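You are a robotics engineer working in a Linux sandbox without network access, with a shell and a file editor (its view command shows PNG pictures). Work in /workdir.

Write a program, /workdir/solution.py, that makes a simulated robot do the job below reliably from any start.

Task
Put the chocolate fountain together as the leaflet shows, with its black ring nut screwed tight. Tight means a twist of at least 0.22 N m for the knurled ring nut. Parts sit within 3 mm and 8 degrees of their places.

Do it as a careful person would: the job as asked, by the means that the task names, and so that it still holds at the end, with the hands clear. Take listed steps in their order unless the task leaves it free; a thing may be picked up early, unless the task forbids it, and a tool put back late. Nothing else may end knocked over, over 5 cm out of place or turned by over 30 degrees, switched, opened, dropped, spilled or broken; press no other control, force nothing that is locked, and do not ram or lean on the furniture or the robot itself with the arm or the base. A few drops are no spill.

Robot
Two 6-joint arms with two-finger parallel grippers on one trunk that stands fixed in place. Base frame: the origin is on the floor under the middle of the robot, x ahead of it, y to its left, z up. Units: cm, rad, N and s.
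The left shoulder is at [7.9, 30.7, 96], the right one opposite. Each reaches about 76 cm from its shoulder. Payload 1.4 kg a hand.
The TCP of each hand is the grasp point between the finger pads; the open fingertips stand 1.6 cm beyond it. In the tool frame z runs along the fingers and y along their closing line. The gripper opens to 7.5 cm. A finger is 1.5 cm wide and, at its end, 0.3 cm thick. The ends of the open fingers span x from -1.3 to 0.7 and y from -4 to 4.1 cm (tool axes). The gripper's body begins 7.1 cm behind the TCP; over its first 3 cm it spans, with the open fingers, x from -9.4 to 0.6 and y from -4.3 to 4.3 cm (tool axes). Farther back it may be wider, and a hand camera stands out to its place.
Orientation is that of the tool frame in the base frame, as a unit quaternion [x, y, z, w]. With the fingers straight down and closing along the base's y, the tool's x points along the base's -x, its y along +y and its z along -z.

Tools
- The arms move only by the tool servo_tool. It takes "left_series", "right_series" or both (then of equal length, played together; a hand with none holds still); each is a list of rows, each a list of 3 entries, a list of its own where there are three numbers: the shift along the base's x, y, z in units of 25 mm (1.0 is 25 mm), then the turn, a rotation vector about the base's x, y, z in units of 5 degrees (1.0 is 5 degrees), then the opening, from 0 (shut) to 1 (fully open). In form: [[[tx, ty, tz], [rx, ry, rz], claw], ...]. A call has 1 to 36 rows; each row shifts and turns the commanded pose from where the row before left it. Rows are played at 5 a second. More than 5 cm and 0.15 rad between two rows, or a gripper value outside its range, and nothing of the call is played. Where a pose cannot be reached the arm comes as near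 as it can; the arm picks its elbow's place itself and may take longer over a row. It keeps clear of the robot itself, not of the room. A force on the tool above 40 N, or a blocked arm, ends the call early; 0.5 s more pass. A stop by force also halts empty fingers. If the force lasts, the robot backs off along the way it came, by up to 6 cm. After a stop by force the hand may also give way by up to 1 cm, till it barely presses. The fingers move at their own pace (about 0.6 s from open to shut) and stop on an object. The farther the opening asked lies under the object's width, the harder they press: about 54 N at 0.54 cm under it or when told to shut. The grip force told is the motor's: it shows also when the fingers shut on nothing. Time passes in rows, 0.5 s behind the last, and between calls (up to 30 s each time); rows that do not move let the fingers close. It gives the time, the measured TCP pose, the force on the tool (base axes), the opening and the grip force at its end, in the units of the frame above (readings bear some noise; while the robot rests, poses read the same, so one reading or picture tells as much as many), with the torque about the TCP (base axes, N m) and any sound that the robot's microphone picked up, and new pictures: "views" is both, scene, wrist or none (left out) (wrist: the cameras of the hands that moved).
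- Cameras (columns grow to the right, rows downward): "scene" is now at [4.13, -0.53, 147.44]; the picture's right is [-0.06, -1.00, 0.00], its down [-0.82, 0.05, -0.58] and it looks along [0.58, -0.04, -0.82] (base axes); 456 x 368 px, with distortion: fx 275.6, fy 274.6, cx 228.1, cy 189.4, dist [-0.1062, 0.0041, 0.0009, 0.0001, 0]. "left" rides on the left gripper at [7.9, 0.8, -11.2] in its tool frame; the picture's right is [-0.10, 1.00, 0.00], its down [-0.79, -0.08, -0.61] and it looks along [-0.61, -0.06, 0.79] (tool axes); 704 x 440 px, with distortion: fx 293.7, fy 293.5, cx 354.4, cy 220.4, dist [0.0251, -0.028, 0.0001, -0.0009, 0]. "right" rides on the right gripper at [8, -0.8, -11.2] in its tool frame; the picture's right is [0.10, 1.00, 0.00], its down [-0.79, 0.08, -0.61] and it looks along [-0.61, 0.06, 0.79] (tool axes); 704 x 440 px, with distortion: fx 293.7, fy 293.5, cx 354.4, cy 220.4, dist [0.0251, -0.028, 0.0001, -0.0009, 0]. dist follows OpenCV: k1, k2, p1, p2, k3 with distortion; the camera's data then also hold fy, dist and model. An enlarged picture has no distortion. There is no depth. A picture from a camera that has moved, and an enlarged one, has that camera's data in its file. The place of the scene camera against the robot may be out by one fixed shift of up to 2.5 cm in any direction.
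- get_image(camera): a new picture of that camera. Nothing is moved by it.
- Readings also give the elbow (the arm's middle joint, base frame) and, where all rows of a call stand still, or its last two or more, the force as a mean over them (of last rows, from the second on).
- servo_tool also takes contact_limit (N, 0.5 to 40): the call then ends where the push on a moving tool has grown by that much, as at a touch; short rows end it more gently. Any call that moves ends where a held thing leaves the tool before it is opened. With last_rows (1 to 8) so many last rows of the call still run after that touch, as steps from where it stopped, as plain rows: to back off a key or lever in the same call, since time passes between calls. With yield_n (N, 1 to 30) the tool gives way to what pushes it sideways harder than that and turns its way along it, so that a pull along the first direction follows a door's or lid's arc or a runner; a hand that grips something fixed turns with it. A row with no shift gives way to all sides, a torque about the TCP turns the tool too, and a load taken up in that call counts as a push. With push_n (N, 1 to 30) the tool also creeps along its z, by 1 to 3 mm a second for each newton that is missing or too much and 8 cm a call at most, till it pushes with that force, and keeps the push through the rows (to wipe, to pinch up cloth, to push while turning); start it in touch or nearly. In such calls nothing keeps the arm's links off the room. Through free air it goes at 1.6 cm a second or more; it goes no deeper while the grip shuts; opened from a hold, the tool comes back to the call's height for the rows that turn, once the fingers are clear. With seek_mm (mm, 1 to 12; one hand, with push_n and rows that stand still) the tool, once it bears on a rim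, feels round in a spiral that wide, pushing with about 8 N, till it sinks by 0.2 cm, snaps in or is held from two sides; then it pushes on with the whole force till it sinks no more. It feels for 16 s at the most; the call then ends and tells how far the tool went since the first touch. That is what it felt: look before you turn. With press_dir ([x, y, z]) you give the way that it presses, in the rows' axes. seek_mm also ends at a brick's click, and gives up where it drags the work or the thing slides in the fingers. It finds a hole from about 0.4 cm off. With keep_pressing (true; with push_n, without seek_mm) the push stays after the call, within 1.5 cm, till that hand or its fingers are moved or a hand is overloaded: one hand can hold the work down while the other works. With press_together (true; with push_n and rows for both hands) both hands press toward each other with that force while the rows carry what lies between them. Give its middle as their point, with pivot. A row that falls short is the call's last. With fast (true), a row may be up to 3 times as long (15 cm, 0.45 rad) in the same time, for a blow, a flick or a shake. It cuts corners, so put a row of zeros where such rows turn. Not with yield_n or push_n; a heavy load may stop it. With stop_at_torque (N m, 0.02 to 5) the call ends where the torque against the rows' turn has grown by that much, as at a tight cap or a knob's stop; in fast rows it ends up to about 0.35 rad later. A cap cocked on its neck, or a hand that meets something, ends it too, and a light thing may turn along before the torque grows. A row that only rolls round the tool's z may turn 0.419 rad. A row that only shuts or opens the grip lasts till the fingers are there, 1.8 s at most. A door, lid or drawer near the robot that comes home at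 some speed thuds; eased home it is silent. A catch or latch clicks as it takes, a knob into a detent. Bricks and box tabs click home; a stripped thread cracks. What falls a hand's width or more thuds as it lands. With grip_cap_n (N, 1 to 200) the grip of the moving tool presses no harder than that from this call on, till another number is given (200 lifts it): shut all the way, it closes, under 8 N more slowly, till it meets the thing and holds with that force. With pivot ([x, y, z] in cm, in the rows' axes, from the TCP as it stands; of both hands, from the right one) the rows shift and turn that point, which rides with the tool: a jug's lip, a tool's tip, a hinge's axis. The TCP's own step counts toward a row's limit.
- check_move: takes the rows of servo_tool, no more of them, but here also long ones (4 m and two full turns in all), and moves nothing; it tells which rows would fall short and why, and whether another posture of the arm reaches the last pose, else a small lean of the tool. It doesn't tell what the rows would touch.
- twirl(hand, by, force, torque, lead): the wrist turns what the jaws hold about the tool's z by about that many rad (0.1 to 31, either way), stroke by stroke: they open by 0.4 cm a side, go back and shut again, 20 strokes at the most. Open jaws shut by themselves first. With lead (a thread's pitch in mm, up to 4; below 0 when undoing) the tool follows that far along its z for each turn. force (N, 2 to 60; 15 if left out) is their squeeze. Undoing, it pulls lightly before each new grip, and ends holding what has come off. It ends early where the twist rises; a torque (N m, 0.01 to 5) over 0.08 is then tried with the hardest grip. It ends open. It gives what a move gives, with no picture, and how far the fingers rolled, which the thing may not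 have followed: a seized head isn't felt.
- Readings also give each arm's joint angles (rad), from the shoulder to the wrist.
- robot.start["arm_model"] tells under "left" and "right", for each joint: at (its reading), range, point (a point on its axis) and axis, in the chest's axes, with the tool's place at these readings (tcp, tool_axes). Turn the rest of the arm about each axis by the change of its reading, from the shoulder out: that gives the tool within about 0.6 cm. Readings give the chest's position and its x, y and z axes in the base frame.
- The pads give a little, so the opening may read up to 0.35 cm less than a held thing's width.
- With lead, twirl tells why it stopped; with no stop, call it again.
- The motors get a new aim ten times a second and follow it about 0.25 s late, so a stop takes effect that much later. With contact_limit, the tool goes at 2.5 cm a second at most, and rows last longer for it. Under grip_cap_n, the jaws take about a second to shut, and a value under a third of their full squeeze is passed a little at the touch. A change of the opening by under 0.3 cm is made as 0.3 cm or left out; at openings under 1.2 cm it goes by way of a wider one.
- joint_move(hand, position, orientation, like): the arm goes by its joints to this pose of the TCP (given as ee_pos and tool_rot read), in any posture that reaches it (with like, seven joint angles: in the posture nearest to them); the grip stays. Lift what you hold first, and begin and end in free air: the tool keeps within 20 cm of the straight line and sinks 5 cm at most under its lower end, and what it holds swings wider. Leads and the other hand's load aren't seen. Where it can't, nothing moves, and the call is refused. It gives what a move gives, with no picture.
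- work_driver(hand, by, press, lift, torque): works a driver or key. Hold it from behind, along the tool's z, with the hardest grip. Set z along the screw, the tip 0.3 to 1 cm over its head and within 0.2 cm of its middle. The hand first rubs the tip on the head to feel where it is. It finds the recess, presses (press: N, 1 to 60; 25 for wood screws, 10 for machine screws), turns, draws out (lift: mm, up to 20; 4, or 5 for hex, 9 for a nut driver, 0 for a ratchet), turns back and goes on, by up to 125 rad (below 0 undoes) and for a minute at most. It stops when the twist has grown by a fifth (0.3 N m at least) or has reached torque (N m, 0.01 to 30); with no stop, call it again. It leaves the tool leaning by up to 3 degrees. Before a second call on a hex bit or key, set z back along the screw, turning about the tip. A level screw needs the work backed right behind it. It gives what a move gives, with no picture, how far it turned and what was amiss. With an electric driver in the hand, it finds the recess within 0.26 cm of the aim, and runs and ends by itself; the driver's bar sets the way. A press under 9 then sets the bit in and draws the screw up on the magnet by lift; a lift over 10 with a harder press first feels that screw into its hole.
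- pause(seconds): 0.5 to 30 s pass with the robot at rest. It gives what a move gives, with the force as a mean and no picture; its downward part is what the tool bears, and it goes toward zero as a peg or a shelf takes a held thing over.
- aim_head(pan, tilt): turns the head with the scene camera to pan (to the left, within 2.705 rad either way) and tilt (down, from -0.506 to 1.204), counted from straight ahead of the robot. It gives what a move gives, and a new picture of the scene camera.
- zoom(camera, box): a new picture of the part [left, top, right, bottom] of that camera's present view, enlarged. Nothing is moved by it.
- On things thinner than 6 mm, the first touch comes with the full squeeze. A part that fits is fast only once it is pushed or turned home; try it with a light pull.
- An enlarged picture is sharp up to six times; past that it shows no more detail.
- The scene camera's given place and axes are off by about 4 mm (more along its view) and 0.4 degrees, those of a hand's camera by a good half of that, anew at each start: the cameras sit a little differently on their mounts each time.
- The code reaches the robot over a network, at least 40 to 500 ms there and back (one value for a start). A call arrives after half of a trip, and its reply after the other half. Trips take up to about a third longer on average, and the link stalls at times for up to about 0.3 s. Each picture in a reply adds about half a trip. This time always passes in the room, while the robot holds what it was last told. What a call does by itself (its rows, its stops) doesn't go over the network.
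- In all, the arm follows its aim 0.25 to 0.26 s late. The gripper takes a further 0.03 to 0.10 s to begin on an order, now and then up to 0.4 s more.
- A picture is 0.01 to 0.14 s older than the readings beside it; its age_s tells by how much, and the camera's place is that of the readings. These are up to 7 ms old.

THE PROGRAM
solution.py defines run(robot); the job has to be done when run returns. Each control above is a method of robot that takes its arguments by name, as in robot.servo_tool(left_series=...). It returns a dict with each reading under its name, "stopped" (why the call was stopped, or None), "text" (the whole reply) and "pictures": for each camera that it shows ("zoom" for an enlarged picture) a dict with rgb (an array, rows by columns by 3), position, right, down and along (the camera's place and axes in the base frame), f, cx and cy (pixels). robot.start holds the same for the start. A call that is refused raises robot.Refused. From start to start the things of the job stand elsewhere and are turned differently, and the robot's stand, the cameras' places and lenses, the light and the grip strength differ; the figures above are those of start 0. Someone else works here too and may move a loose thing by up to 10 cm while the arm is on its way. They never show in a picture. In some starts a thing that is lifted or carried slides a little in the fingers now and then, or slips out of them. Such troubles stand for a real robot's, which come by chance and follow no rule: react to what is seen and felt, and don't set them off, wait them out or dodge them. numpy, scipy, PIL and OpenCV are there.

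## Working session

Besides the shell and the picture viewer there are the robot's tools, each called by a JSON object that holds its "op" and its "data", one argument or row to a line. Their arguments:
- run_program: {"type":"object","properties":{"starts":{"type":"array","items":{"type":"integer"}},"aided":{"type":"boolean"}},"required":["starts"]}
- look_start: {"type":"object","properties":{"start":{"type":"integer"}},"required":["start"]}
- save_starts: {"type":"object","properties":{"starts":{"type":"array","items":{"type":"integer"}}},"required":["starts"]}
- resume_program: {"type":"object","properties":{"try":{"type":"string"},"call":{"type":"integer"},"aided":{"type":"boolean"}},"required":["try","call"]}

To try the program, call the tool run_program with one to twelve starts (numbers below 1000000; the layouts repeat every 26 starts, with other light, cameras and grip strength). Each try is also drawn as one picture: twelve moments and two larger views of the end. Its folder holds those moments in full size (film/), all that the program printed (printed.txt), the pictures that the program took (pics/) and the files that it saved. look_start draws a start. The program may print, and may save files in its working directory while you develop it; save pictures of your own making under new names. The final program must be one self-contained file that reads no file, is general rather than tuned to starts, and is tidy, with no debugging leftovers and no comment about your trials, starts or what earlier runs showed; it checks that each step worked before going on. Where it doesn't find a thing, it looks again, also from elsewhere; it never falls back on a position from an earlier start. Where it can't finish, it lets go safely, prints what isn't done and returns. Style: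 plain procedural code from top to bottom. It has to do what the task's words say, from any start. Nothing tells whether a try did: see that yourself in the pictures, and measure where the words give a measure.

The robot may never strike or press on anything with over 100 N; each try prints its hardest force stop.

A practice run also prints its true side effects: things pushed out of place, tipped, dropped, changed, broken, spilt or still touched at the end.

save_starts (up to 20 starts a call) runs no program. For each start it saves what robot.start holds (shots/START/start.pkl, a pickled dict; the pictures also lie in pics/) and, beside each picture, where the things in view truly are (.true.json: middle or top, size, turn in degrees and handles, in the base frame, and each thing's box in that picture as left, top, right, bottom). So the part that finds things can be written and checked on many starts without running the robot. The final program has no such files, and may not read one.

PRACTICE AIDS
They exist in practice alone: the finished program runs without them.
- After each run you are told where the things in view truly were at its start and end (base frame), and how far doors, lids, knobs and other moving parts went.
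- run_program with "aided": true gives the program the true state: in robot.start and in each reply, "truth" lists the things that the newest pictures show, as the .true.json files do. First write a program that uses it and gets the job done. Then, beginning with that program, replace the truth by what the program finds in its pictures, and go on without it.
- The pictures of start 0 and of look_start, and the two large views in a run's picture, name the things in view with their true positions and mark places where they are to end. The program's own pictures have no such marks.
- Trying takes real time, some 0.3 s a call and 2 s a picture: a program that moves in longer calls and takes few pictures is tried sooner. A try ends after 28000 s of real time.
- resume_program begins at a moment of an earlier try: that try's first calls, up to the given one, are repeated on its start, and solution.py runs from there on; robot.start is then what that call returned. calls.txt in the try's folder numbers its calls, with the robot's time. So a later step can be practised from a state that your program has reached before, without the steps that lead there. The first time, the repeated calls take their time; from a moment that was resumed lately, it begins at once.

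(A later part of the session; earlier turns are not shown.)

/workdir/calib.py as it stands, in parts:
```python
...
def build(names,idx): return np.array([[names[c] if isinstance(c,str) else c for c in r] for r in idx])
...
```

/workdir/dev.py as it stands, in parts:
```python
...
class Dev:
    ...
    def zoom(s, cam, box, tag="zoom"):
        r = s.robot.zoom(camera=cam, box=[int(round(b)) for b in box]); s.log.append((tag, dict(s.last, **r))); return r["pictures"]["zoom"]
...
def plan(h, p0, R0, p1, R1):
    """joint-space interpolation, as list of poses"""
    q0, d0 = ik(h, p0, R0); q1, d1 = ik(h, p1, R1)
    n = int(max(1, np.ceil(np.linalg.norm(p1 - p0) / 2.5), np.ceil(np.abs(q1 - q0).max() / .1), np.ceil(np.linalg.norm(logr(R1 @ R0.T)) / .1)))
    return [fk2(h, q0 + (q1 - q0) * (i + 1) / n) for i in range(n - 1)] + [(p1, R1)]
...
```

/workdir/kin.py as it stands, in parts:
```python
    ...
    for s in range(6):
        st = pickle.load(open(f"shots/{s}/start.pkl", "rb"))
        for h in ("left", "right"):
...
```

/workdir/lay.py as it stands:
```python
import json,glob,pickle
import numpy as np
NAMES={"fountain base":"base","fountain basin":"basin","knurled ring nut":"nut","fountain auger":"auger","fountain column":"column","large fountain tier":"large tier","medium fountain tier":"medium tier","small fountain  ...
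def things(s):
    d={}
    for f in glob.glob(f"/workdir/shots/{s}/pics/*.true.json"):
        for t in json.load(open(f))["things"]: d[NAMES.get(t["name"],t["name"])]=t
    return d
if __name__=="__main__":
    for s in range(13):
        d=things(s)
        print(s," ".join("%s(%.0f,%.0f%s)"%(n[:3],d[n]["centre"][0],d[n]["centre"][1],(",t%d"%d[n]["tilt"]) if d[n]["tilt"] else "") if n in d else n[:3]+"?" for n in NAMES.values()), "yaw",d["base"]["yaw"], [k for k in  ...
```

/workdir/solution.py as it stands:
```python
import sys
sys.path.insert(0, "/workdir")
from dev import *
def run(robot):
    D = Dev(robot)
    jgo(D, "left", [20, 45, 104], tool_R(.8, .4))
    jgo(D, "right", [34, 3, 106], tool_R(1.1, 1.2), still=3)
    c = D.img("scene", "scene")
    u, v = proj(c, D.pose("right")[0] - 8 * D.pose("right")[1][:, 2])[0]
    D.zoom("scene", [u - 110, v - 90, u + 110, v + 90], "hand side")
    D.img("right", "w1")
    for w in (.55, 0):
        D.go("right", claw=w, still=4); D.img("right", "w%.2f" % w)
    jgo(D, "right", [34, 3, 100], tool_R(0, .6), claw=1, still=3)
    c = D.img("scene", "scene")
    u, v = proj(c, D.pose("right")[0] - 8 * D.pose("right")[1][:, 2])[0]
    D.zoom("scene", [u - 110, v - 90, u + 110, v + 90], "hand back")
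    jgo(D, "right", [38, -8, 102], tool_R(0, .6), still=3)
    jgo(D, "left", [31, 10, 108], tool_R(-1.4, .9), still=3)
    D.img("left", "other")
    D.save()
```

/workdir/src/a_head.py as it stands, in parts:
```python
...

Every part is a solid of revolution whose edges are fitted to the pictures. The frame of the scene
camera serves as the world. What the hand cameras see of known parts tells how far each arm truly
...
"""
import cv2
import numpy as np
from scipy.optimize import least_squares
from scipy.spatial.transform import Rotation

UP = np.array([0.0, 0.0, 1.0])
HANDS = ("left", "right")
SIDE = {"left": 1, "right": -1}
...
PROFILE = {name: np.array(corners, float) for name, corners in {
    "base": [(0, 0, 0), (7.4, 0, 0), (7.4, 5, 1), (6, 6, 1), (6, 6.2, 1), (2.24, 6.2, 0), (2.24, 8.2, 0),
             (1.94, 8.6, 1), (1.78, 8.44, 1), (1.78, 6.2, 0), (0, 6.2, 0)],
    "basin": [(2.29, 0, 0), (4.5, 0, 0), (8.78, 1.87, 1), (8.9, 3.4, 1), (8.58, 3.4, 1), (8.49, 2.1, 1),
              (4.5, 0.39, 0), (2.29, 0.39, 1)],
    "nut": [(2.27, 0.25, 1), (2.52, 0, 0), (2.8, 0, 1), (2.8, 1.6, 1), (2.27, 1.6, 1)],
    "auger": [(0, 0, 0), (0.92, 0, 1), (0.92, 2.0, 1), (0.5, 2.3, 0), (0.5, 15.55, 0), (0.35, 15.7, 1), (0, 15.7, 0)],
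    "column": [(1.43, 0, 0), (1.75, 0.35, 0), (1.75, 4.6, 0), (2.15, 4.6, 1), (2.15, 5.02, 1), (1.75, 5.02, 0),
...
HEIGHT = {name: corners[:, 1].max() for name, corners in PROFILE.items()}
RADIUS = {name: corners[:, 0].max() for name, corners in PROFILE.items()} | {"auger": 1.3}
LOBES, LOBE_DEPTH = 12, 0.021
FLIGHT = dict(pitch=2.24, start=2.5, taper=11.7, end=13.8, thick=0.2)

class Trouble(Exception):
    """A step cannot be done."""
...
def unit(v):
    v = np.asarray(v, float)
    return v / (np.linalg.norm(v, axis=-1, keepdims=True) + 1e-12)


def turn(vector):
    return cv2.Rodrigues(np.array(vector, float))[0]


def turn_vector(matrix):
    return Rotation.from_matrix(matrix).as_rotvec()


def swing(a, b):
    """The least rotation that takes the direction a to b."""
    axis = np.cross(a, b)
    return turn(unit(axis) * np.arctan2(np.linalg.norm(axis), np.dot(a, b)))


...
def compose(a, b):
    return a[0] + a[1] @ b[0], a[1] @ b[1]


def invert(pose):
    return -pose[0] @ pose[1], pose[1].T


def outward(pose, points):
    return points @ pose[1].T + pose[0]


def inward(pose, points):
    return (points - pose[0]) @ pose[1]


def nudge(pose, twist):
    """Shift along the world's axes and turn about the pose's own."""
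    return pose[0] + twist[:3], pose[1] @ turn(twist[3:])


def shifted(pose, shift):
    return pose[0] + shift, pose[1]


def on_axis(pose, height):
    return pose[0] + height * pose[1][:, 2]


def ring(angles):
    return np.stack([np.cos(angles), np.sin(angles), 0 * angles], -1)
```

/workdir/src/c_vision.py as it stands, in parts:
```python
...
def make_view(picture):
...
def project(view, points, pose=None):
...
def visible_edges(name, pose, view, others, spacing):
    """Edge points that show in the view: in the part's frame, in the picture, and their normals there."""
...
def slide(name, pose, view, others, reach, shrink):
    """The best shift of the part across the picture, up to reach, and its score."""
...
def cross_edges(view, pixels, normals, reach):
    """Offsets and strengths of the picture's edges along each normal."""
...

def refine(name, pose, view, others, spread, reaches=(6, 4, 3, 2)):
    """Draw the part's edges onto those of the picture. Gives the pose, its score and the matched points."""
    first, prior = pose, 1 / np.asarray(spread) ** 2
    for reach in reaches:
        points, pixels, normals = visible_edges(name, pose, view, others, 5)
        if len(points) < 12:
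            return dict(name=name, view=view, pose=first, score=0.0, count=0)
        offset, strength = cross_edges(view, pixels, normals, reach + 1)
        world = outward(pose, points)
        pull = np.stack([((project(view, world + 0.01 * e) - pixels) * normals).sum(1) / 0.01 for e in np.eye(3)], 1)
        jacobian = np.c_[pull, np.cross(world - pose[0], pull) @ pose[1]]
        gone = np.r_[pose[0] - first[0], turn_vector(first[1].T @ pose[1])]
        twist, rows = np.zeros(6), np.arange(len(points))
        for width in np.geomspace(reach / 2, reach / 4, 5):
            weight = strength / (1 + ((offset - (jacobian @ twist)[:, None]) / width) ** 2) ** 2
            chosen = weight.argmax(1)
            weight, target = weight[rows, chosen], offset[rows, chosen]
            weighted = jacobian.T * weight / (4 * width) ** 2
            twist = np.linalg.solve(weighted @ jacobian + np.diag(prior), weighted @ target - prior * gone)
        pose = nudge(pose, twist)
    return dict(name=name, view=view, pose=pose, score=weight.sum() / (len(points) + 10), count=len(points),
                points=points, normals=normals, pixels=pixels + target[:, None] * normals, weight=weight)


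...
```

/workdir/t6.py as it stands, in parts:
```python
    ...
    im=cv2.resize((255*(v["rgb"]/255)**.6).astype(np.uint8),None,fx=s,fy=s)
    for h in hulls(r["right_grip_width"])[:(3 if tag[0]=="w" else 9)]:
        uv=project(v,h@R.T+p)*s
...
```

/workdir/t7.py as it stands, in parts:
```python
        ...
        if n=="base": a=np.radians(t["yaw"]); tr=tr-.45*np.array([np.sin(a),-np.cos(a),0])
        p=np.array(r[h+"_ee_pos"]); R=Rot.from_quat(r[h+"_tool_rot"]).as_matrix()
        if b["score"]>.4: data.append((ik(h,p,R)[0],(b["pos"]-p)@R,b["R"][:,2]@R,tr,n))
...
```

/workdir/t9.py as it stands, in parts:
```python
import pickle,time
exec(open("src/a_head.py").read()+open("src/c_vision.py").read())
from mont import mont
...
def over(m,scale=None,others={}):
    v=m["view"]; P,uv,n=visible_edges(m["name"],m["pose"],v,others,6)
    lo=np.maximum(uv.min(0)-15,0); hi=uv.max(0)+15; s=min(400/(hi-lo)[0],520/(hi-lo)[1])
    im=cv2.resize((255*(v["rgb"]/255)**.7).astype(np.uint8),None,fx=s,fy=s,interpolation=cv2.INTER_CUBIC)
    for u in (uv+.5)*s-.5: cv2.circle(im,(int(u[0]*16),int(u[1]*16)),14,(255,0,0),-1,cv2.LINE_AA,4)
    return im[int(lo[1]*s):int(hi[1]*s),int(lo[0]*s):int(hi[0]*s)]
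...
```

```bash
cd /workdir; python - <<'EOF'
import re
s=open("src/a_head.py").read()
s=s.replace('''import cv2
import numpy as np
from scipy.optimize import least_squares
''','''from types import SimpleNamespace

import cv2
import numpy as np
''')
s=s.replace('(2.27, 0.25, 1), (2.52, 0, 0)','(2.27, 0.19, 1), (2.48, 0, 0)')
s=s.replace('(0.92, 2.0, 1), (0.5, 2.3, 0), (0.5, 15.55, 0)','(0.92, 1.94, 1), (0.5, 2.3, 0), (0.5, 15.55, 0)')
s=s.replace('FLIGHT = dict(pitch=2.24, start=2.5, taper=11.7, end=13.8, thick=0.2)','FLIGHT = dict(pitch=2.233, start=2.5, taper=11.7, end=14.0, thick=0.215)')
s=s.replace('''    """Shift along the world's axes and turn about the pose's own."""
    return pose[0] + twist[:3], pose[1] @ turn(twist[3:])
''','''    """Shift and turn a pose in its own axes."""
    return compose(pose, (twist[:3], turn(twist[3:])))


def twist_to(a, b):
    """The nudge that takes the pose a to b."""
    return np.r_[inward(a, b[0]), turn_vector(a[1].T @ b[1])]
''')
s=s.replace('''def ring(angles):''','''def upright(pose, heading):
    """The pose with the same place and axis whose x points to the heading."""
    return pose[0], swing(UP, pose[1][:, 2]) @ turn(heading * UP)


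def doubt(across, along, lean, spin, height=0.0):
    """Covariance of a part's nudge, where it leans about a point at that height."""
    lever = np.eye(6)
    lever[0, 4], lever[1, 3] = -height, height
    return lever @ np.diag(np.square([across, across, along, lean, lean, spin])) @ lever.T


def ring(angles):''')
open("src/a_head.py","w").write(s)

s=open("src/c_vision.py").read()
a=s.index("def refine(")
s=s[:a]+'''def refine(name, pose, view, others, guess, spread, reaches=(6, 4, 3, 2, 2)):
    """Draw the part's edges onto those of the picture, held lightly to a guess with the covariance spread."""
    prior = np.linalg.inv(spread)
    for reach in reaches:
        points, pixels, normals = visible_edges(name, pose, view, others, 5)
        if len(points) < 12:
            return dict(pose=guess, score=0.0, count=0)
        offset, strength = cross_edges(view, pixels, normals, reach + 1)
        pull = np.stack([((project(view, outward(pose, points + 0.01 * e)) - pixels) * normals).sum(1) / 0.01
                         for e in np.eye(3)], 1)
        jacobian = np.c_[pull, np.cross(points, pull)]
        twist, back, rows = np.zeros(6), twist_to(pose, guess), np.arange(len(points))
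        for width in np.geomspace(reach / 2, reach / 4, 5):
            weight = strength / (1 + ((offset - (jacobian @ twist)[:, None]) / width) ** 2) ** 2
            chosen = weight.argmax(1)
            weight, target = weight[rows, chosen], offset[rows, chosen]
            weighted = jacobian.T * weight / (2 * width) ** 2
            twist = np.linalg.solve(weighted @ jacobian + prior, weighted @ target + prior @ back)
        pose = nudge(pose, twist)
    error = np.linalg.inv(weighted @ jacobian + np.diag([1e-2] * 3 + [1.0] * 3))
    return dict(pose=pose, score=weight.sum() / (len(points) + 10), count=len(points), middle=points.mean(0),
                size=np.linalg.norm(pixels.std(0)), error=error, rest=error @ weighted @ (target - jacobian @ twist))


def ladder(limit, step):
    count = int(np.ceil(limit / step - 0.5))
    return np.arange(-count, count + 1) * step


def locate(name, pose, view, others, spread):
    """Search for a part round a guessed pose, as far as the covariance spread suggests."""
    middle = on_axis(pose, HEIGHT[name] / 2)
    distance = np.linalg.norm(middle - view["pose"][0])
    sight = (middle - view["pose"][0]) / distance
    lever = pose[1] @ np.c_[np.eye(3), np.cross(np.eye(3), HEIGHT[name] / 2 * UP).T]
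    wander = lever @ spread @ lever.T
    depth = 2.5 * np.sqrt(sight @ wander @ sight)
    reach = 0.1 + 2.5 * np.sqrt(np.trace(wander) - sight @ wander @ sight)
    lean, spin = 2.5 * np.sqrt(max(spread[3, 3], spread[4, 4])), 2.5 * np.sqrt(spread[5, 5])
    size = max(RADIUS[name], HEIGHT[name] / 2) * view["focal"][0] / distance
    shrink = int(np.clip(size * max(lean, 0.5 * depth / distance) / 4, 2, 8))
    grain = shrink / size
    spins = {"auger": ladder(min(spin, 2.8), 0.7), "nut": ladder(min(spin, 0.2), 0.17)}.get(name, [0.0])
    tilts = [(x, y, 0) for x in ladder(lean, 3 * grain) for y in ladder(lean, 3 * grain) if np.hypot(x, y) < lean + 1.5 * grain]
    trials = []
    for rotation in [pose[1] @ turn(tilt) @ turn(roll * UP) for tilt in tilts for roll in spins]:
        for far in ladder(depth, 2 * grain * distance):
            trial = middle + far * sight - HEIGHT[name] / 2 * rotation[:, 2], rotation
            trials.append(slide(name, trial, view, others, reach, shrink))
    trials.sort(key=lambda trial: -trial[0])
    starts = [pose] + [trial for _, trial in trials[:4]]
    best = max((refine(name, start, view, others, pose, 4 * spread) for start in starts), key=lambda match: match["score"])
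    return refine(name, best["pose"], view, others, pose, 4 * spread, (4, 3, 2, 2))
'''
open("src/c_vision.py","w").write(s)
EOF
cat > src/b_arm.py <<'EOF'


# ---------------------------------------------------------------- the arms

UPPER_ARM, FOREARM, WRIST, HAND, TCP_OFFSET = 26.4, 25.22, 7.4, 16.64, 4.39
WRIST_LIMITS = np.array([1.536, 1.536, 2.059])
PAD = np.array([-0.1, 0.0, 0.6])


def shoulder(hand):
    return np.array([6.0, 30.0 * SIDE[hand], 96.0])


def arm_chain(hand, q):
    """The places of the joints and the pose of the tool. q: bearing, shoulder, elbow, wrist pitch, yaw and roll."""
    out, across = ring(q[0]), ring(q[0] + np.pi / 2)
    pitch = q[1] + q[2] + 0.2404 + q[3]
    slopes = np.array([np.pi / 2, q[1], q[1] + q[2], pitch, pitch + np.pi / 2])[:, None]
    ways = np.sin(slopes) * out + np.cos(slopes) * UP
    places = shoulder(hand) + np.cumsum(ways[:4] * [[2], [UPPER_ARM], [FOREARM], [WRIST]], 0)
    z = np.cos(q[4]) * ways[3] + np.sin(q[4]) * across
    x = turn(q[5] * z) @ ways[4]
    return places, (places[3] + HAND * z + TCP_OFFSET * x, np.column_stack([x, np.cross(z, x), z]))


def arm_joints(hand, tool):
    """Joint angles for a tool pose, and the slack to the nearest limit (rad, or tenths of the cm left to reach)."""
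    x, z = tool[1][:, 0], tool[1][:, 2]
    wrist = tool[0] - HAND * z - TCP_OFFSET * x - shoulder(hand)
    bearing = np.arctan2(wrist[1], wrist[0])
    out, across = ring(bearing), ring(bearing + np.pi / 2)
    pitch = np.arctan2(z @ out, z[2]) % (2 * np.pi)
    r, h = wrist @ out - 2 - WRIST * np.sin(pitch), wrist[2] - WRIST * np.cos(pitch)
    elbow = np.arccos(np.clip((r * r + h * h - UPPER_ARM ** 2 - FOREARM ** 2) / (2 * UPPER_ARM * FOREARM), -1, 1))
    lift = np.arctan2(r, h) - np.arctan2(FOREARM * np.sin(elbow), UPPER_ARM + FOREARM * np.cos(elbow))
    level = np.cos(pitch) * out - np.sin(pitch) * UP
    q = np.array([bearing, lift, elbow, pitch - lift - elbow - 0.2404, np.arcsin(np.clip(z @ across, -1, 1)),
                  np.arctan2(x @ np.cross(z, level), x @ level)])
    return q, min((UPPER_ARM + FOREARM - np.hypot(r, h)) / 10, 2.7 - elbow, lift + 1.0, (WRIST_LIMITS - np.abs(q[3:])).min())


def tool_axes(heading, tilt):
    """Fingers that lean from straight down toward the heading, closing on a level line."""
    return turn(heading * UP) @ turn([0, -tilt, 0]) @ np.diag([-1.0, 1, -1])


def heading_of(axes):
    return np.arctan2(-axes[0, 1], axes[1, 1])


def box(xs, ys, zs):
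    return np.array([[[(x, y, z) for x in xs] for y in ys] for z in zs], float)


def hand_blocks(width):
    """The hand as eight-cornered blocks in the tool's frame: fingers, their rack, palm, wrist, motor and camera."""
    y = width / 2
    finger = np.array([[[(0, y, 1.6), (0.7, y, 1.6)], [(0, y + 0.3, 1.6), (0.7, y + 0.3, 1.6)]],
                       [[(-5.2, y, -6), (0.6, y, -7)], [(-2.5, y + 2.5, -7), (0.6, y + 2.5, -7)]]])
    return np.array([finger, finger * (1, -1, 1), box((-5.2, 0.6), (-4.6, 4.6), (-7.5, -6.3)),
                     box((-9.4, 0.6), (-4.6, 4.6), (-11, -7.1)), box((-7.6, -1.2), (-3.2, 3.2), (-20, -11)),
                     box((-15, -4.4), (-3.2, 3.2), (-20, -13.3)), box((0.6, 6.5), (-1.5, 1.5), (-13.2, -10.5)),
                     box((6.4, 9.6), (-2.4, 2.4), (-13.6, -10.2))])


def hand_points(width):
    share = np.linspace([1, 0], [0, 1], 5)
    return np.einsum("ai,bj,ck,nijkd->nabcd", share, share[::2], share, hand_blocks(width)).reshape(-1, 3)
EOF
cat > src/d_state.py <<'EOF'


# ---------------------------------------------------------------- what is known of arms and parts

# One Kalman filter holds six joint offsets and a shift for each arm, and a nudge for each part.
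SLOT = {hand: slice(9 * i, 9 * i + 9) for i, hand in enumerate(HANDS)}
SLOT |= {name: slice(18 + 6 * i, 24 + 6 * i) for i, name in enumerate(PROFILE)}
ARM_ERROR = np.array([0.03] * 6 + [1.5] * 3)
ARM_DRIFT = np.array([0.003] * 6 + [0.05] * 3)
GOOD_SCORE = 0.33


def new_job(robot):
    size = SLOT["crown"].stop
    job = SimpleNamespace(robot=robot, x=np.zeros(size), cov=np.zeros((size, size)), anchor={}, parent={},
                          read={}, joints={}, width={}, claw={hand: 1.0 for hand in HANDS}, lens={}, table=None)
    take_readings(job, robot.start)
    for camera, picture in robot.start["pictures"].items():
        view = make_view(picture)
        mount = compose(invert(job.read[camera]), view["pose"]) if camera in HANDS else view["pose"]
        job.lens[camera] = view | dict(pose=mount, dist=np.array(picture["dist"]))
    for hand in HANDS:
        job.cov[SLOT[hand], SLOT[hand]] = np.diag(ARM_ERROR ** 2)
    return job


def take_readings(job, reply):
    """Note where the arms are; the farther one has moved, the less its known errors still hold."""
    job.reply = reply
    for hand in HANDS:
        job.read[hand] = np.array(reply[hand + "_ee_pos"]), Rotation.from_quat(reply[hand + "_tool_rot"]).as_matrix()
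        q = arm_joints(hand, job.read[hand])[0]
        job.cov[SLOT[hand], SLOT[hand]] += np.diag(ARM_DRIFT ** 2) * min(np.linalg.norm(q - job.joints.get(hand, q)), 1.5)
        job.joints[hand], job.width[hand] = q, reply[hand + "_grip_width"]


def put(job, name, parent, pose, spread):
    """Start afresh with a part: its pose on its parent (a hand, the base or None) and the covariance of that."""
    job.anchor[name], job.parent[name] = pose, parent
    job.x[SLOT[name]] = job.cov[SLOT[name]] = job.cov[:, SLOT[name]] = 0
    job.cov[SLOT[name], SLOT[name]] = spread


def local_pose(job, name, x=None):
    return nudge(job.anchor[name], (job.x if x is None else x)[SLOT[name]])


def pose_of(job, name, x=None):
    """The true pose of a tool or a part."""
    x = job.x if x is None else x
    if name in HANDS:
        return shifted(arm_chain(name, job.joints[name] + x[SLOT[name]][:6])[1], x[SLOT[name]][6:])
    if job.parent[name] is None:
        return local_pose(job, name, x)
    return compose(pose_of(job, job.parent[name], x), local_pose(job, name, x))


def eye_of(job, camera, x=None):
    mount = job.lens[camera]["pose"]
    return compose(pose_of(job, camera, x), mount) if camera in HANDS else mount


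def read_joints(job, hand, tool):
    """The joint readings at which the tool truly has this pose, and the slack that they leave."""
    error = job.x[SLOT[hand]]
    q, slack = arm_joints(hand, shifted(tool, -error[6:]))
    q -= error[:6]
    return q, min(slack, (q[2] - 0.1) / 2, (WRIST_LIMITS - np.abs(q[3:])).min())


def held_by(job, hand):
    return next((name for name, parent in job.parent.items() if parent == hand), None)


def sensitivity(job, camera, name):
    """How the part's pose before the camera changes with the filter's state."""
    def relative(x):
        return compose(invert(eye_of(job, camera, x)), pose_of(job, name, x))

    jacobian, now = np.zeros((6, len(job.x))), relative(job.x)
    for key in {camera, name, job.parent[name]} & set(SLOT):
        for i in range(SLOT[key].start, SLOT[key].stop):
            jacobian[:, i] = twist_to(now, relative(job.x + 1e-4 * (np.arange(len(job.x)) == i))) / 1e-4
    return jacobian


def spread_of(job, camera, name):
    jacobian = sensitivity(job, camera, name)
    return jacobian @ job.cov @ jacobian.T + doubt(0.02, 0.02, 0.003, 0.003)


def sighting(match, eye, name):
    """The pose before the camera that a match gives, and its covariance with the errors that all its edges share."""
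    sight = match["middle"] - inward(match["pose"], eye[0])
    error = match["error"] + doubt(0.015, 0.015, 0.004, 0.02, match["middle"][2])
    error[:3, :3] += np.outer(sight, sight) * (0.002 ** 2 + (0.25 / match["size"]) ** 2)
    if name == "auger":
        screw = np.r_[0, 0, FLIGHT["pitch"] / (2 * np.pi), 0, 0, 1]
        error += np.outer(screw, screw) * 0.2 ** 2
    return compose(invert(eye), nudge(match["pose"], match["rest"])), error


def absorb(job, camera, name, seen, error):
    """Update the filter with a sighting, unless it lies too far from what is known."""
    before = job.x.copy()
    for _ in range(3):
        jacobian = sensitivity(job, camera, name)
        surprise = twist_to(pose_of(job, name), compose(eye_of(job, camera), seen)) + jacobian @ (job.x - before)
        weight = np.linalg.inv(jacobian @ job.cov @ jacobian.T + error)
        gain = job.cov @ jacobian.T @ weight
        job.x = before + gain @ surprise
    job.odd = np.sqrt(surprise @ weight @ surprise)  #dbg
    if surprise @ weight @ surprise > 7 ** 2:
        job.x = before
        return False
    job.cov -= gain @ jacobian @ job.cov
    job.cov = (job.cov + job.cov.T) / 2
    return True


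# ---------------------------------------------------------------- looking

def outline(name, pose):
    """Points round the rims of a part."""
    circle = ring(np.linspace(0, 2 * np.pi, 16, endpoint=False))
    corners = [(RADIUS[name], 2), (RADIUS[name], 12), (1, 0), (0.5, HEIGHT[name])] if name == "auger" else PROFILE[name]
    return outward(pose, np.concatenate([corner[0] * circle + corner[1] * UP for corner in corners]))


def mask_arms(job, camera, view):
    cube = box((-1, 1), (-1, 1), (-1, 1)).reshape(-1, 3)
    for hand in HANDS:
        tool, blocks = pose_of(job, hand), hand_blocks(job.width[hand]).reshape(-1, 8, 3)
        shapes = [outward(tool, block[:, None] + 0.25 * cube) for block in blocks[:3 if camera == hand else None]]
        if camera != hand:
            error = job.x[SLOT[hand]]
            places = arm_chain(hand, job.joints[hand] + error[:6])[0] + error[6:]
            shapes += [places[i:i + 2, None] + 3.2 * cube for i in range(3)]
        for points in (shape.reshape(-1, 3) for shape in shapes):
            if inward(view["pose"], points)[:, 2].min() > (0 if camera == hand else 2):
                pixels = np.clip(project(view | dict(dist=np.zeros(5)) if camera == hand else view, points), -2e4, 2e4)
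                cv2.fillConvexPoly(view["mask"], cv2.convexHull(pixels.astype(np.int32)), 1)


def snapshot(job, camera, points):
    """An enlarged view of these points, with the arms masked out; None if they lie outside the picture."""
    lens, eye = job.lens[camera], eye_of(job, camera)
    full = np.array(lens["mask"].shape[::-1])
    pixels = project(lens, points[inward(eye, points)[:, 2] > 2], eye)
    if not ((pixels > 0) & (pixels < full)).all(1).any():
        return None
    low, high = np.maximum(pixels.min(0), 0), np.minimum(pixels.max(0), full)
    size = full * np.clip(((high - low) / full).max(), 1 / 6 if camera == "scene" else 0.4, 1)
    corner = np.clip((low + high - size) / 2, 0, full - size)
    reply = job.robot.zoom(camera=camera, box=[int(round(v)) for v in np.r_[corner, corner + size]])
    view = make_view(reply["pictures"]["zoom"]) | dict(pose=eye)
    mask_arms(job, camera, view)
    return view


def look(job, camera, names, framed=None):
    """Take a picture of the framed parts and learn from it where the named ones are. Gives those that were found."""
    points = []
    for name in framed or names:
        margin = 0.5 + 2 * np.sqrt(np.diag(spread_of(job, camera, name))[:3].max())
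        points += [outline(name, pose_of(job, name)) + margin * way for way in np.r_[np.eye(3), -np.eye(3)]]
    view = snapshot(job, camera, np.concatenate(points))
    found = []
    for name in names if view else []:
        view["pose"] = eye_of(job, camera)
        others = {other: pose_of(job, other) for other in job.anchor}
        match = locate(name, others[name], view, others, spread_of(job, camera, name))
        job.odd = 0  #dbg
        if match["score"] > GOOD_SCORE and absorb(job, camera, name, *sighting(match, view["pose"], name)):
            found.append(name)
        note_match(job, camera, name, view, match, others, name in found)  #dbg
    return found
EOF
cat > src/e_motion.py <<'EOF'


# ---------------------------------------------------------------- moving

def distance_map(name):
    """Distance to a part's surface over its half cross-section, in cells of 1 mm from 6 cm under it."""
    free = np.ones((290, 160), np.uint8)
    cv2.fillPoly(free, [np.int32(np.round(10 * (PROFILE[name][:, :2] + (0, 6))))], 0)
    if name == "auger":
        free[80:190, :14] = 0
    if name == "base":
        free[70:100, :84] = 0
    return cv2.distanceTransform(free, cv2.DIST_L2, 5) / 10


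DISTANCE = {name: distance_map(name) for name in PROFILE}


def surroundings(job, *left_out):
    return {name: pose_of(job, name) for name in job.anchor if name not in left_out and job.parent[name] not in HANDS}


def clearance(points, obstacles):
    """The least distance of the points from the parts, counted up to 6 cm."""
    least = 6.0
    for name, pose in obstacles.items():
        local = inward(pose, points)
        rows = np.clip(10 * local[:, 2] + 60.5, 0, 289).astype(int)
        columns = np.minimum(10 * np.hypot(local[:, 0], local[:, 1]) + 0.5, 159).astype(int)
        least = min(least, DISTANCE[name][rows, columns].min())
    return least


def body_clearance(job, points):
    """The least distance of the points from the platform that the arms stand on."""
    return np.maximum(points[:, 0] - 17, points[:, 2] - job.table - 18).min()


def play(job, hand, aims, still=2, **options):
    """Run the tool through these poses, given as they are read, then let it come to rest."""
    rows, last = [], job.read[hand]
    for aim in aims:
        rows.append([list((aim[0] - last[0]) / 2.5), list(np.degrees(turn_vector(aim[1] @ last[1].T)) / 5), job.claw[hand]])
        last = aim
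    rows += [[[0, 0, 0], [0, 0, 0], job.claw[hand]]] * still
    for first in range(0, len(rows), 36):
        take_readings(job, job.robot.servo_tool(**{hand + "_series": rows[first:first + 36]}, views="none", **options))
        note_move(job, hand, last, len(rows))  #dbg
        if job.reply["stopped"] and not options:
            raise Trouble(f"the {hand} arm was stopped: {job.reply['stopped']}")
        if "out of reach" in job.reply["text"]:
            raise Trouble(f"the {hand} arm fell short")
        if job.reply["stopped"]:
            return False
    return True


def between(hand, a, b, pace=1.0):
    """Joint angles from a to b in steps that one row can take."""
    tools = [arm_chain(hand, a + share * (b - a))[1] for share in np.linspace(0, 1, 7)]
    steps = np.array([twist_to(*pair) for pair in zip(tools, tools[1:])])
    rows = 6 * max(np.linalg.norm(steps[:, :3], axis=1).max() / 3.2, np.linalg.norm(steps[:, 3:], axis=1).max() / 0.11)
    return list(np.linspace(a, b, int(np.ceil(rows / pace + 1e-6)) + 1)[1:])


def glide(job, hand, tool, pace=0.4, still=2, **options):
    """Move the tool straight to a true pose."""
    start = pose_of(job, hand)
    twist = twist_to(start, tool)
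    count = int(np.ceil(max(np.linalg.norm(twist[:3]) / 3.2, np.linalg.norm(twist[3:]) / 0.11) / pace + 1e-6))
    path = [read_joints(job, hand, nudge(start, twist * (i + 1) / count)) for i in range(count)]
    if min(slack for _, slack in path) < 0.01:
        raise Trouble(f"the {hand} arm cannot reach there")
    return play(job, hand, [arm_chain(hand, q)[1] for q, _ in path], still, **options)


def settle(job, hand, tool, within=0.08):
    """Move to a true pose and take out what the soft joints leave over."""
    for _ in range(4):
        error = twist_to(pose_of(job, hand), tool)
        if np.linalg.norm(error[:3]) < within and np.linalg.norm(error[3:]) < within / 8:
            return
        glide(job, hand, tool)


def set_claw(job, hand, width):
    job.claw[hand] = float(np.clip(width / 7.5, 0, 1))
    play(job, hand, [], 4)


def way_out(job, hand, tool, height):
    """Joint angles that lift the tool to a height and draw it back from the leaflet behind the base."""
    inwards = unit((shoulder(hand) - tool[0]) * (1, 1, 0))
    rise = max(height - tool[0][2], 0)
    while rise > 0 and read_joints(job, hand, shifted(tool, rise * UP))[1] < 0.05:
        rise -= 1
    path = [shifted(tool, max(rise, 0) * share * UP) for share in (0.5, 1)]
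    limit = pose_of(job, "base")[0][0] + 12
    for back in range(0, 30):
        via = shifted(tool, max(height - tool[0][2], 0) * UP + back * inwards)
        if via[0][0] < limit and read_joints(job, hand, via)[1] > 0.05:
            path.append(via)
            break
    return [read_joints(job, hand, pose)[0] for pose in path]


def travel(job, hand, tool):
    """Take the tool to a true pose on the lowest way that keeps it and its load clear of everything."""
    goal, slack = read_joints(job, hand, tool)
    if slack < 0.01:
        raise Trouble(f"the {hand} arm cannot reach there")
    load, error, obstacles = held_by(job, hand), job.x[SLOT[hand]], surroundings(job)
    points = np.concatenate([hand_points(job.width[hand])] + ([outline(load, local_pose(job, load))] if load else []))

    def room(q):
        world = outward(shifted(arm_chain(hand, q + error[:6])[1], error[6:]), points)
        return min(clearance(world, obstacles), world[:, 2].min() - job.table - 2, body_clearance(job, world))

    start = pose_of(job, hand)
    ends, routes = (room(job.joints[hand]), room(goal)), []
    for height in min(start[0][2], tool[0][2]) + np.arange(0, 40, 4):
        stops = [job.joints[hand]] + way_out(job, hand, start, height) + way_out(job, hand, tool, height)[::-1] + [goal]
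        path = [q for a, b in zip(stops, stops[1:]) if np.abs(a - b).max() > 1e-4 for q in between(hand, a, b, 0.8 if load else 1)]
        tools = [arm_chain(hand, q)[1] for q in path or [goal]]
        wanted = [min(4, *(have + 0.4 * np.linalg.norm(aim[0] - end[0]) for have, end in
                           zip(ends, (job.read[hand], tools[-1])))) for aim in tools]
        short = max(want - room(q) for want, q in zip(wanted, path or [goal]))
        routes.append((short, tools))
        if short < 0.5:
            break
    short, tools = min(routes, key=lambda route: route[0])
    note(job, "travel", hand, "height %.0f short %.1f ends %.1f %.1f" % (height, short, *ends))  #dbg
    if short > 2.5:
        raise Trouble(f"no free way for the {hand} arm")
    play(job, hand, tools)


def park_pose(hand):
    return np.array([16.0, 58.0 * SIDE[hand], 105.0]), tool_axes(1.2 * SIDE[hand], 0.35)


def park(job, hand):
    if np.linalg.norm(pose_of(job, hand)[0] - park_pose(hand)[0]) > 6:
        travel(job, hand, park_pose(hand))
EOF
```

```text
(no output)
```

```bash
cd /workdir; cat > src/g_plan.py <<'EOF'


# ---------------------------------------------------------------- choosing a grip

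# Height of the fingertips on the part, its width there, and the least, best and greatest tilt of the fingers.
GRIP = {"basin": (2.25, 0.3, (0.2, 0.35, 0.9)), "nut": (0.25, 5.7, (0.0, 0.0, 0.9)), "auger": (13.6, 1.0, (0.3, 0.8, 1.2)),
        "column": (12.0, 3.5, (0.6, 1.0, 1.45)), "large tier": (2.45, 4.35, (0.5, 0.9, 1.0)),
        "medium tier": (2.45, 4.35, (0.4, 0.85, 1.0)), "small tier": (2.45, 4.35, (0.3, 0.8, 1.0)),
        "crown": (1.9, 5.6, (0.2, 0.7, 1.0))}
# Height of each part on the base: in its seat, and where it first meets what it goes onto.
SEAT = {"basin": (6.2, 8.6), "nut": (6.59, 8.6), "auger": (6.2, 8.6), "column": (6.2, 21.9), "large tier": (10.32, 21.5),
        "medium tier": (13.62, 21.5), "small tier": (16.92, 21.5), "crown": (21.12, 22.4)}


def grip_pose(name, tilt, side):
    """The tool's pose in the frame of the part. The basin is held by its wall, on that side."""
    axes = tool_axes(0, tilt)
    return np.array([0, 8.7 * side, GRIP[name][0] + np.cos(tilt) + 0.8 * np.sin(tilt)]) - axes @ PAD, axes


def opening(name):
    return min(GRIP[name][1] + 2.6, 7.5)


def backed(tool, distance):
    return shifted(tool, -distance * tool[1][:, 2])


def seat_pose(job, name):
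    return nudge(pose_of(job, "base"), np.r_[SEAT[name][0] * UP, 0, 0, 0])


def tool_for(pose, grip, heading):
    """The pose of a tool that points to the heading and, with this grip, has its part at the pose."""
    return compose(upright(pose, heading - heading_of(grip[1])), grip)


def merit(job, hand, name, grip, pose, heading, rise, obstacles):
    """How well the hand can work on a part at the pose and up to rise above it: 2 at best, under 0 if it cannot."""
    tool = tool_for(pose, grip, heading)
    q, slack = read_joints(job, hand, tool)
    if slack > 0.06:
        slack = min(slack, *(read_joints(job, hand, other)[1] for other in (backed(tool, 4), shifted(tool, rise * UP))))
    if slack < 0.06:
        return slack - 1.06
    shape = hand_points(opening(name))
    points = np.concatenate([outward(tool, shape), outward(backed(tool, 4), shape)])
    lowest = outline(name, pose)[:, 2].min()
    room = min(clearance(points, obstacles), body_clearance(job, points), 5 * (points[:, 2].min() - lowest) + 0.4,
               outward(tool, shape[shape[:, 2] < -5])[:, 2].min() - job.table - 2.2)
    if room < 0.6:
        return room / 10 - 0.1
    return max(min(slack / 0.35, 1) + min(room / 2, 1) - 0.15 * q[4] ** 2 - 0.05 * q[5] ** 2, 0.01)


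def best_heading(job, hand, name, grip, pose, rise, obstacles):
    away = pose[0] - shoulder(hand)
    return max((merit(job, hand, name, grip, pose, heading, rise, obstacles), heading)
               for heading in np.arctan2(away[1], away[0]) + ladder(1.8, 0.2))


def plan_grip(job, name, goal, rise):
    """The best way to take a part so that it can be set down at the goal: merit, hand, grip and heading."""
    obstacles, pose, plans = surroundings(job, name), pose_of(job, name), [(-1.0,)]
    least, best, most = GRIP[name][2]
    for hand in HANDS:
        for tilt in np.linspace(least, most, 7):
            for side in (1, -1) if name == "basin" else (0,):
                grip = grip_pose(name, tilt, side)
                take, heading = best_heading(job, hand, name, grip, pose, 3, obstacles)
                leave = best_heading(job, hand, name, grip, goal, rise, obstacles)[0] if take > 0 else -1
                if leave > 0:
                    plans.append((min(take, leave) + 0.2 * (take + leave) - 0.6 * abs(tilt - best), hand, grip, heading, (tilt, side, take, leave)))
    return max(plans, key=lambda plan: plan[0])
EOF
cat > build.py <<'EOF'
"""build.py [dev|final] : joins src/*.py into solution.py"""
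import sys,glob,re
def source(dev=True):
    s="".join(open(f).read() for f in sorted(glob.glob("/workdir/src/[a-y]_*.py")))
    if dev: return s+open("/workdir/src/z_dev.py").read()
    return "".join(l for l in s.splitlines(True) if "#dbg" not in l)
if __name__=="__main__":
    s=source(sys.argv[1]!="final")
    for a in sys.argv[2:]: s+="\n"+(open(a).read() if a.endswith(".py") else a)+"\n"
    compile(s,"solution.py","exec"); open("/workdir/solution.py","w").write(s)
EOF
touch src/z_dev.py
cat > p1.py <<'EOF'
import build,pickle,time,sys
exec(build.source())
from lay import things
def fake(s):
    st=pickle.load(open(f"shots/{s}/start.pkl","rb")); job=new_job(SimpleNamespace(start=st)); job.table=74
    for n,t in things(s).items():
        if n in PROFILE:
            put(job,n,None,(np.array(t["centre"])-UP*t["size"][2]/2,np.eye(3)),doubt(.1,.1,.01,.01))
    return job
if __name__=="__main__":
  for s in range(13):
    job=fake(s); out=[]; t0=time.time()
    for n in SEAT:
        p=plan_grip(job,n,seat_pose(job,n),SEAT[n][1]-SEAT[n][0]+2)
        out.append("%s %s t%.2f %.1f/%.1f"%(n[:3],p[1][0],p[4][0],p[4][2],p[4][3]) if len(p)>1 else n[:3]+" NONE")
        put(job,n,"base",(SEAT[n][0]*UP,np.eye(3)),doubt(.1,.1,.01,.01))
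    print(s,"|".join(out),round(time.time()-t0,1))
EOF
python p1.py
```

```text
0 bas l t0.32 2.0/2.0|nut NONE|aug r t0.75 2.0/2.0|col r t1.31 2.0/1.9|lar r t0.92 1.7/1.3|med r t0.80 2.0/1.9|sma r t0.77 2.0/1.9|cro l t0.73 2.0/2.0 2.2
1 bas l t0.32 2.0/2.0|nut NONE|aug l t0.90 2.0/2.0|col r t1.45 2.0/2.0|lar l t0.92 1.7/1.3|med l t0.80 2.0/1.9|sma l t0.77 2.0/1.9|cro l t0.73 2.0/2.0 2.8
2 bas l t0.32 2.0/2.0|nut NONE|aug r t0.90 2.0/2.0|col r t1.17 2.0/1.9|lar r t0.92 1.7/1.3|med l t0.80 2.0/1.9|sma r t0.88 1.7/1.9|cro l t0.73 2.0/2.0 2.2
3 bas l t0.32 2.0/2.0|nut NONE|aug r t0.75 2.0/2.0|col r t1.02 2.0/1.9|lar r t0.92 1.7/1.3|med r t0.60 1.9/1.9|sma r t0.65 1.9/1.9|cro l t0.60 1.9/2.0 2.7
4 bas l t0.32 2.0/2.0|nut NONE|aug r t0.75 2.0/2.0|col r t1.02 2.0/1.9|lar r t0.92 1.7/1.3|med l t0.80 2.0/1.9|sma r t0.77 1.8/1.9|cro l t0.60 1.9/2.0 3.1
5 bas l t0.32 2.0/2.0|nut NONE|aug r t0.75 2.0/2.0|col r t1.02 2.0/1.9|lar r t0.92 1.7/1.3|med r t0.80 2.0/1.9|sma l t0.77 2.0/1.9|cro l t0.60 1.9/2.0 3.0
6 bas l t0.32 2.0/2.0|nut NONE|aug r t0.75 2.0/2.0|col r t1.17 2.0/1.9|lar r t0.92 1.4/1.3|med r t0.80 2.0/1.9|sma r t0.77 1.9/1.9|cro l t0.60 1.9/2.0 2.7
7 bas l t0.32 2.0/2.0|nut NONE|aug l t1.05 2.0/2.0|col r t1.45 2.0/2.0|lar l t0.92 1.4/1.3|med l t0.80 2.0/1.9|sma l t0.77 2.0/1.9|cro l t0.73 2.0/2.0 2.4
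8 bas l t0.32 2.0/2.0|nut NONE|aug r t0.75 2.0/2.0|col r t1.02 2.0/1.9|lar r t0.92 1.5/1.3|med l t0.80 2.0/1.9|sma r t0.77 1.9/1.8|cro l t0.60 2.0/2.0 2.4
9 bas l t0.32 2.0/2.0|nut NONE|aug r t0.75 2.0/2.0|col r t1.02 2.0/1.9|lar l t0.92 1.7/1.3|med l t0.80 2.0/1.9|sma l t0.88 1.7/1.9|cro l t0.60 2.0/2.0 2.8
10 bas l t0.32 2.0/2.0|nut NONE|aug l t1.05 2.0/2.0|col r t1.45 2.0/2.0|lar l t0.92 1.4/1.3|med l t0.80 2.0/1.9|sma l t0.77 2.0/1.9|cro l t0.73 2.0/2.0 2.3
11 bas l t0.32 2.0/2.0|nut NONE|aug l t1.05 2.0/2.0|col r t1.45 2.0/2.0|lar l t0.92 1.1/1.3|med l t0.80 2.0/1.9|sma l t0.77 2.0/1.9|cro l t0.73 2.0/2.0 2.2
12 bas l t0.32 2.0/2.0|nut NONE|aug r t0.90 2.0/2.0|col r t1.02 2.0/1.8|lar r t0.92 1.6/1.3|med l t0.80 2.0/1.9|sma r t0.88 1.8/1.9|cro l t0.60 2.0/2.0 2.4
```

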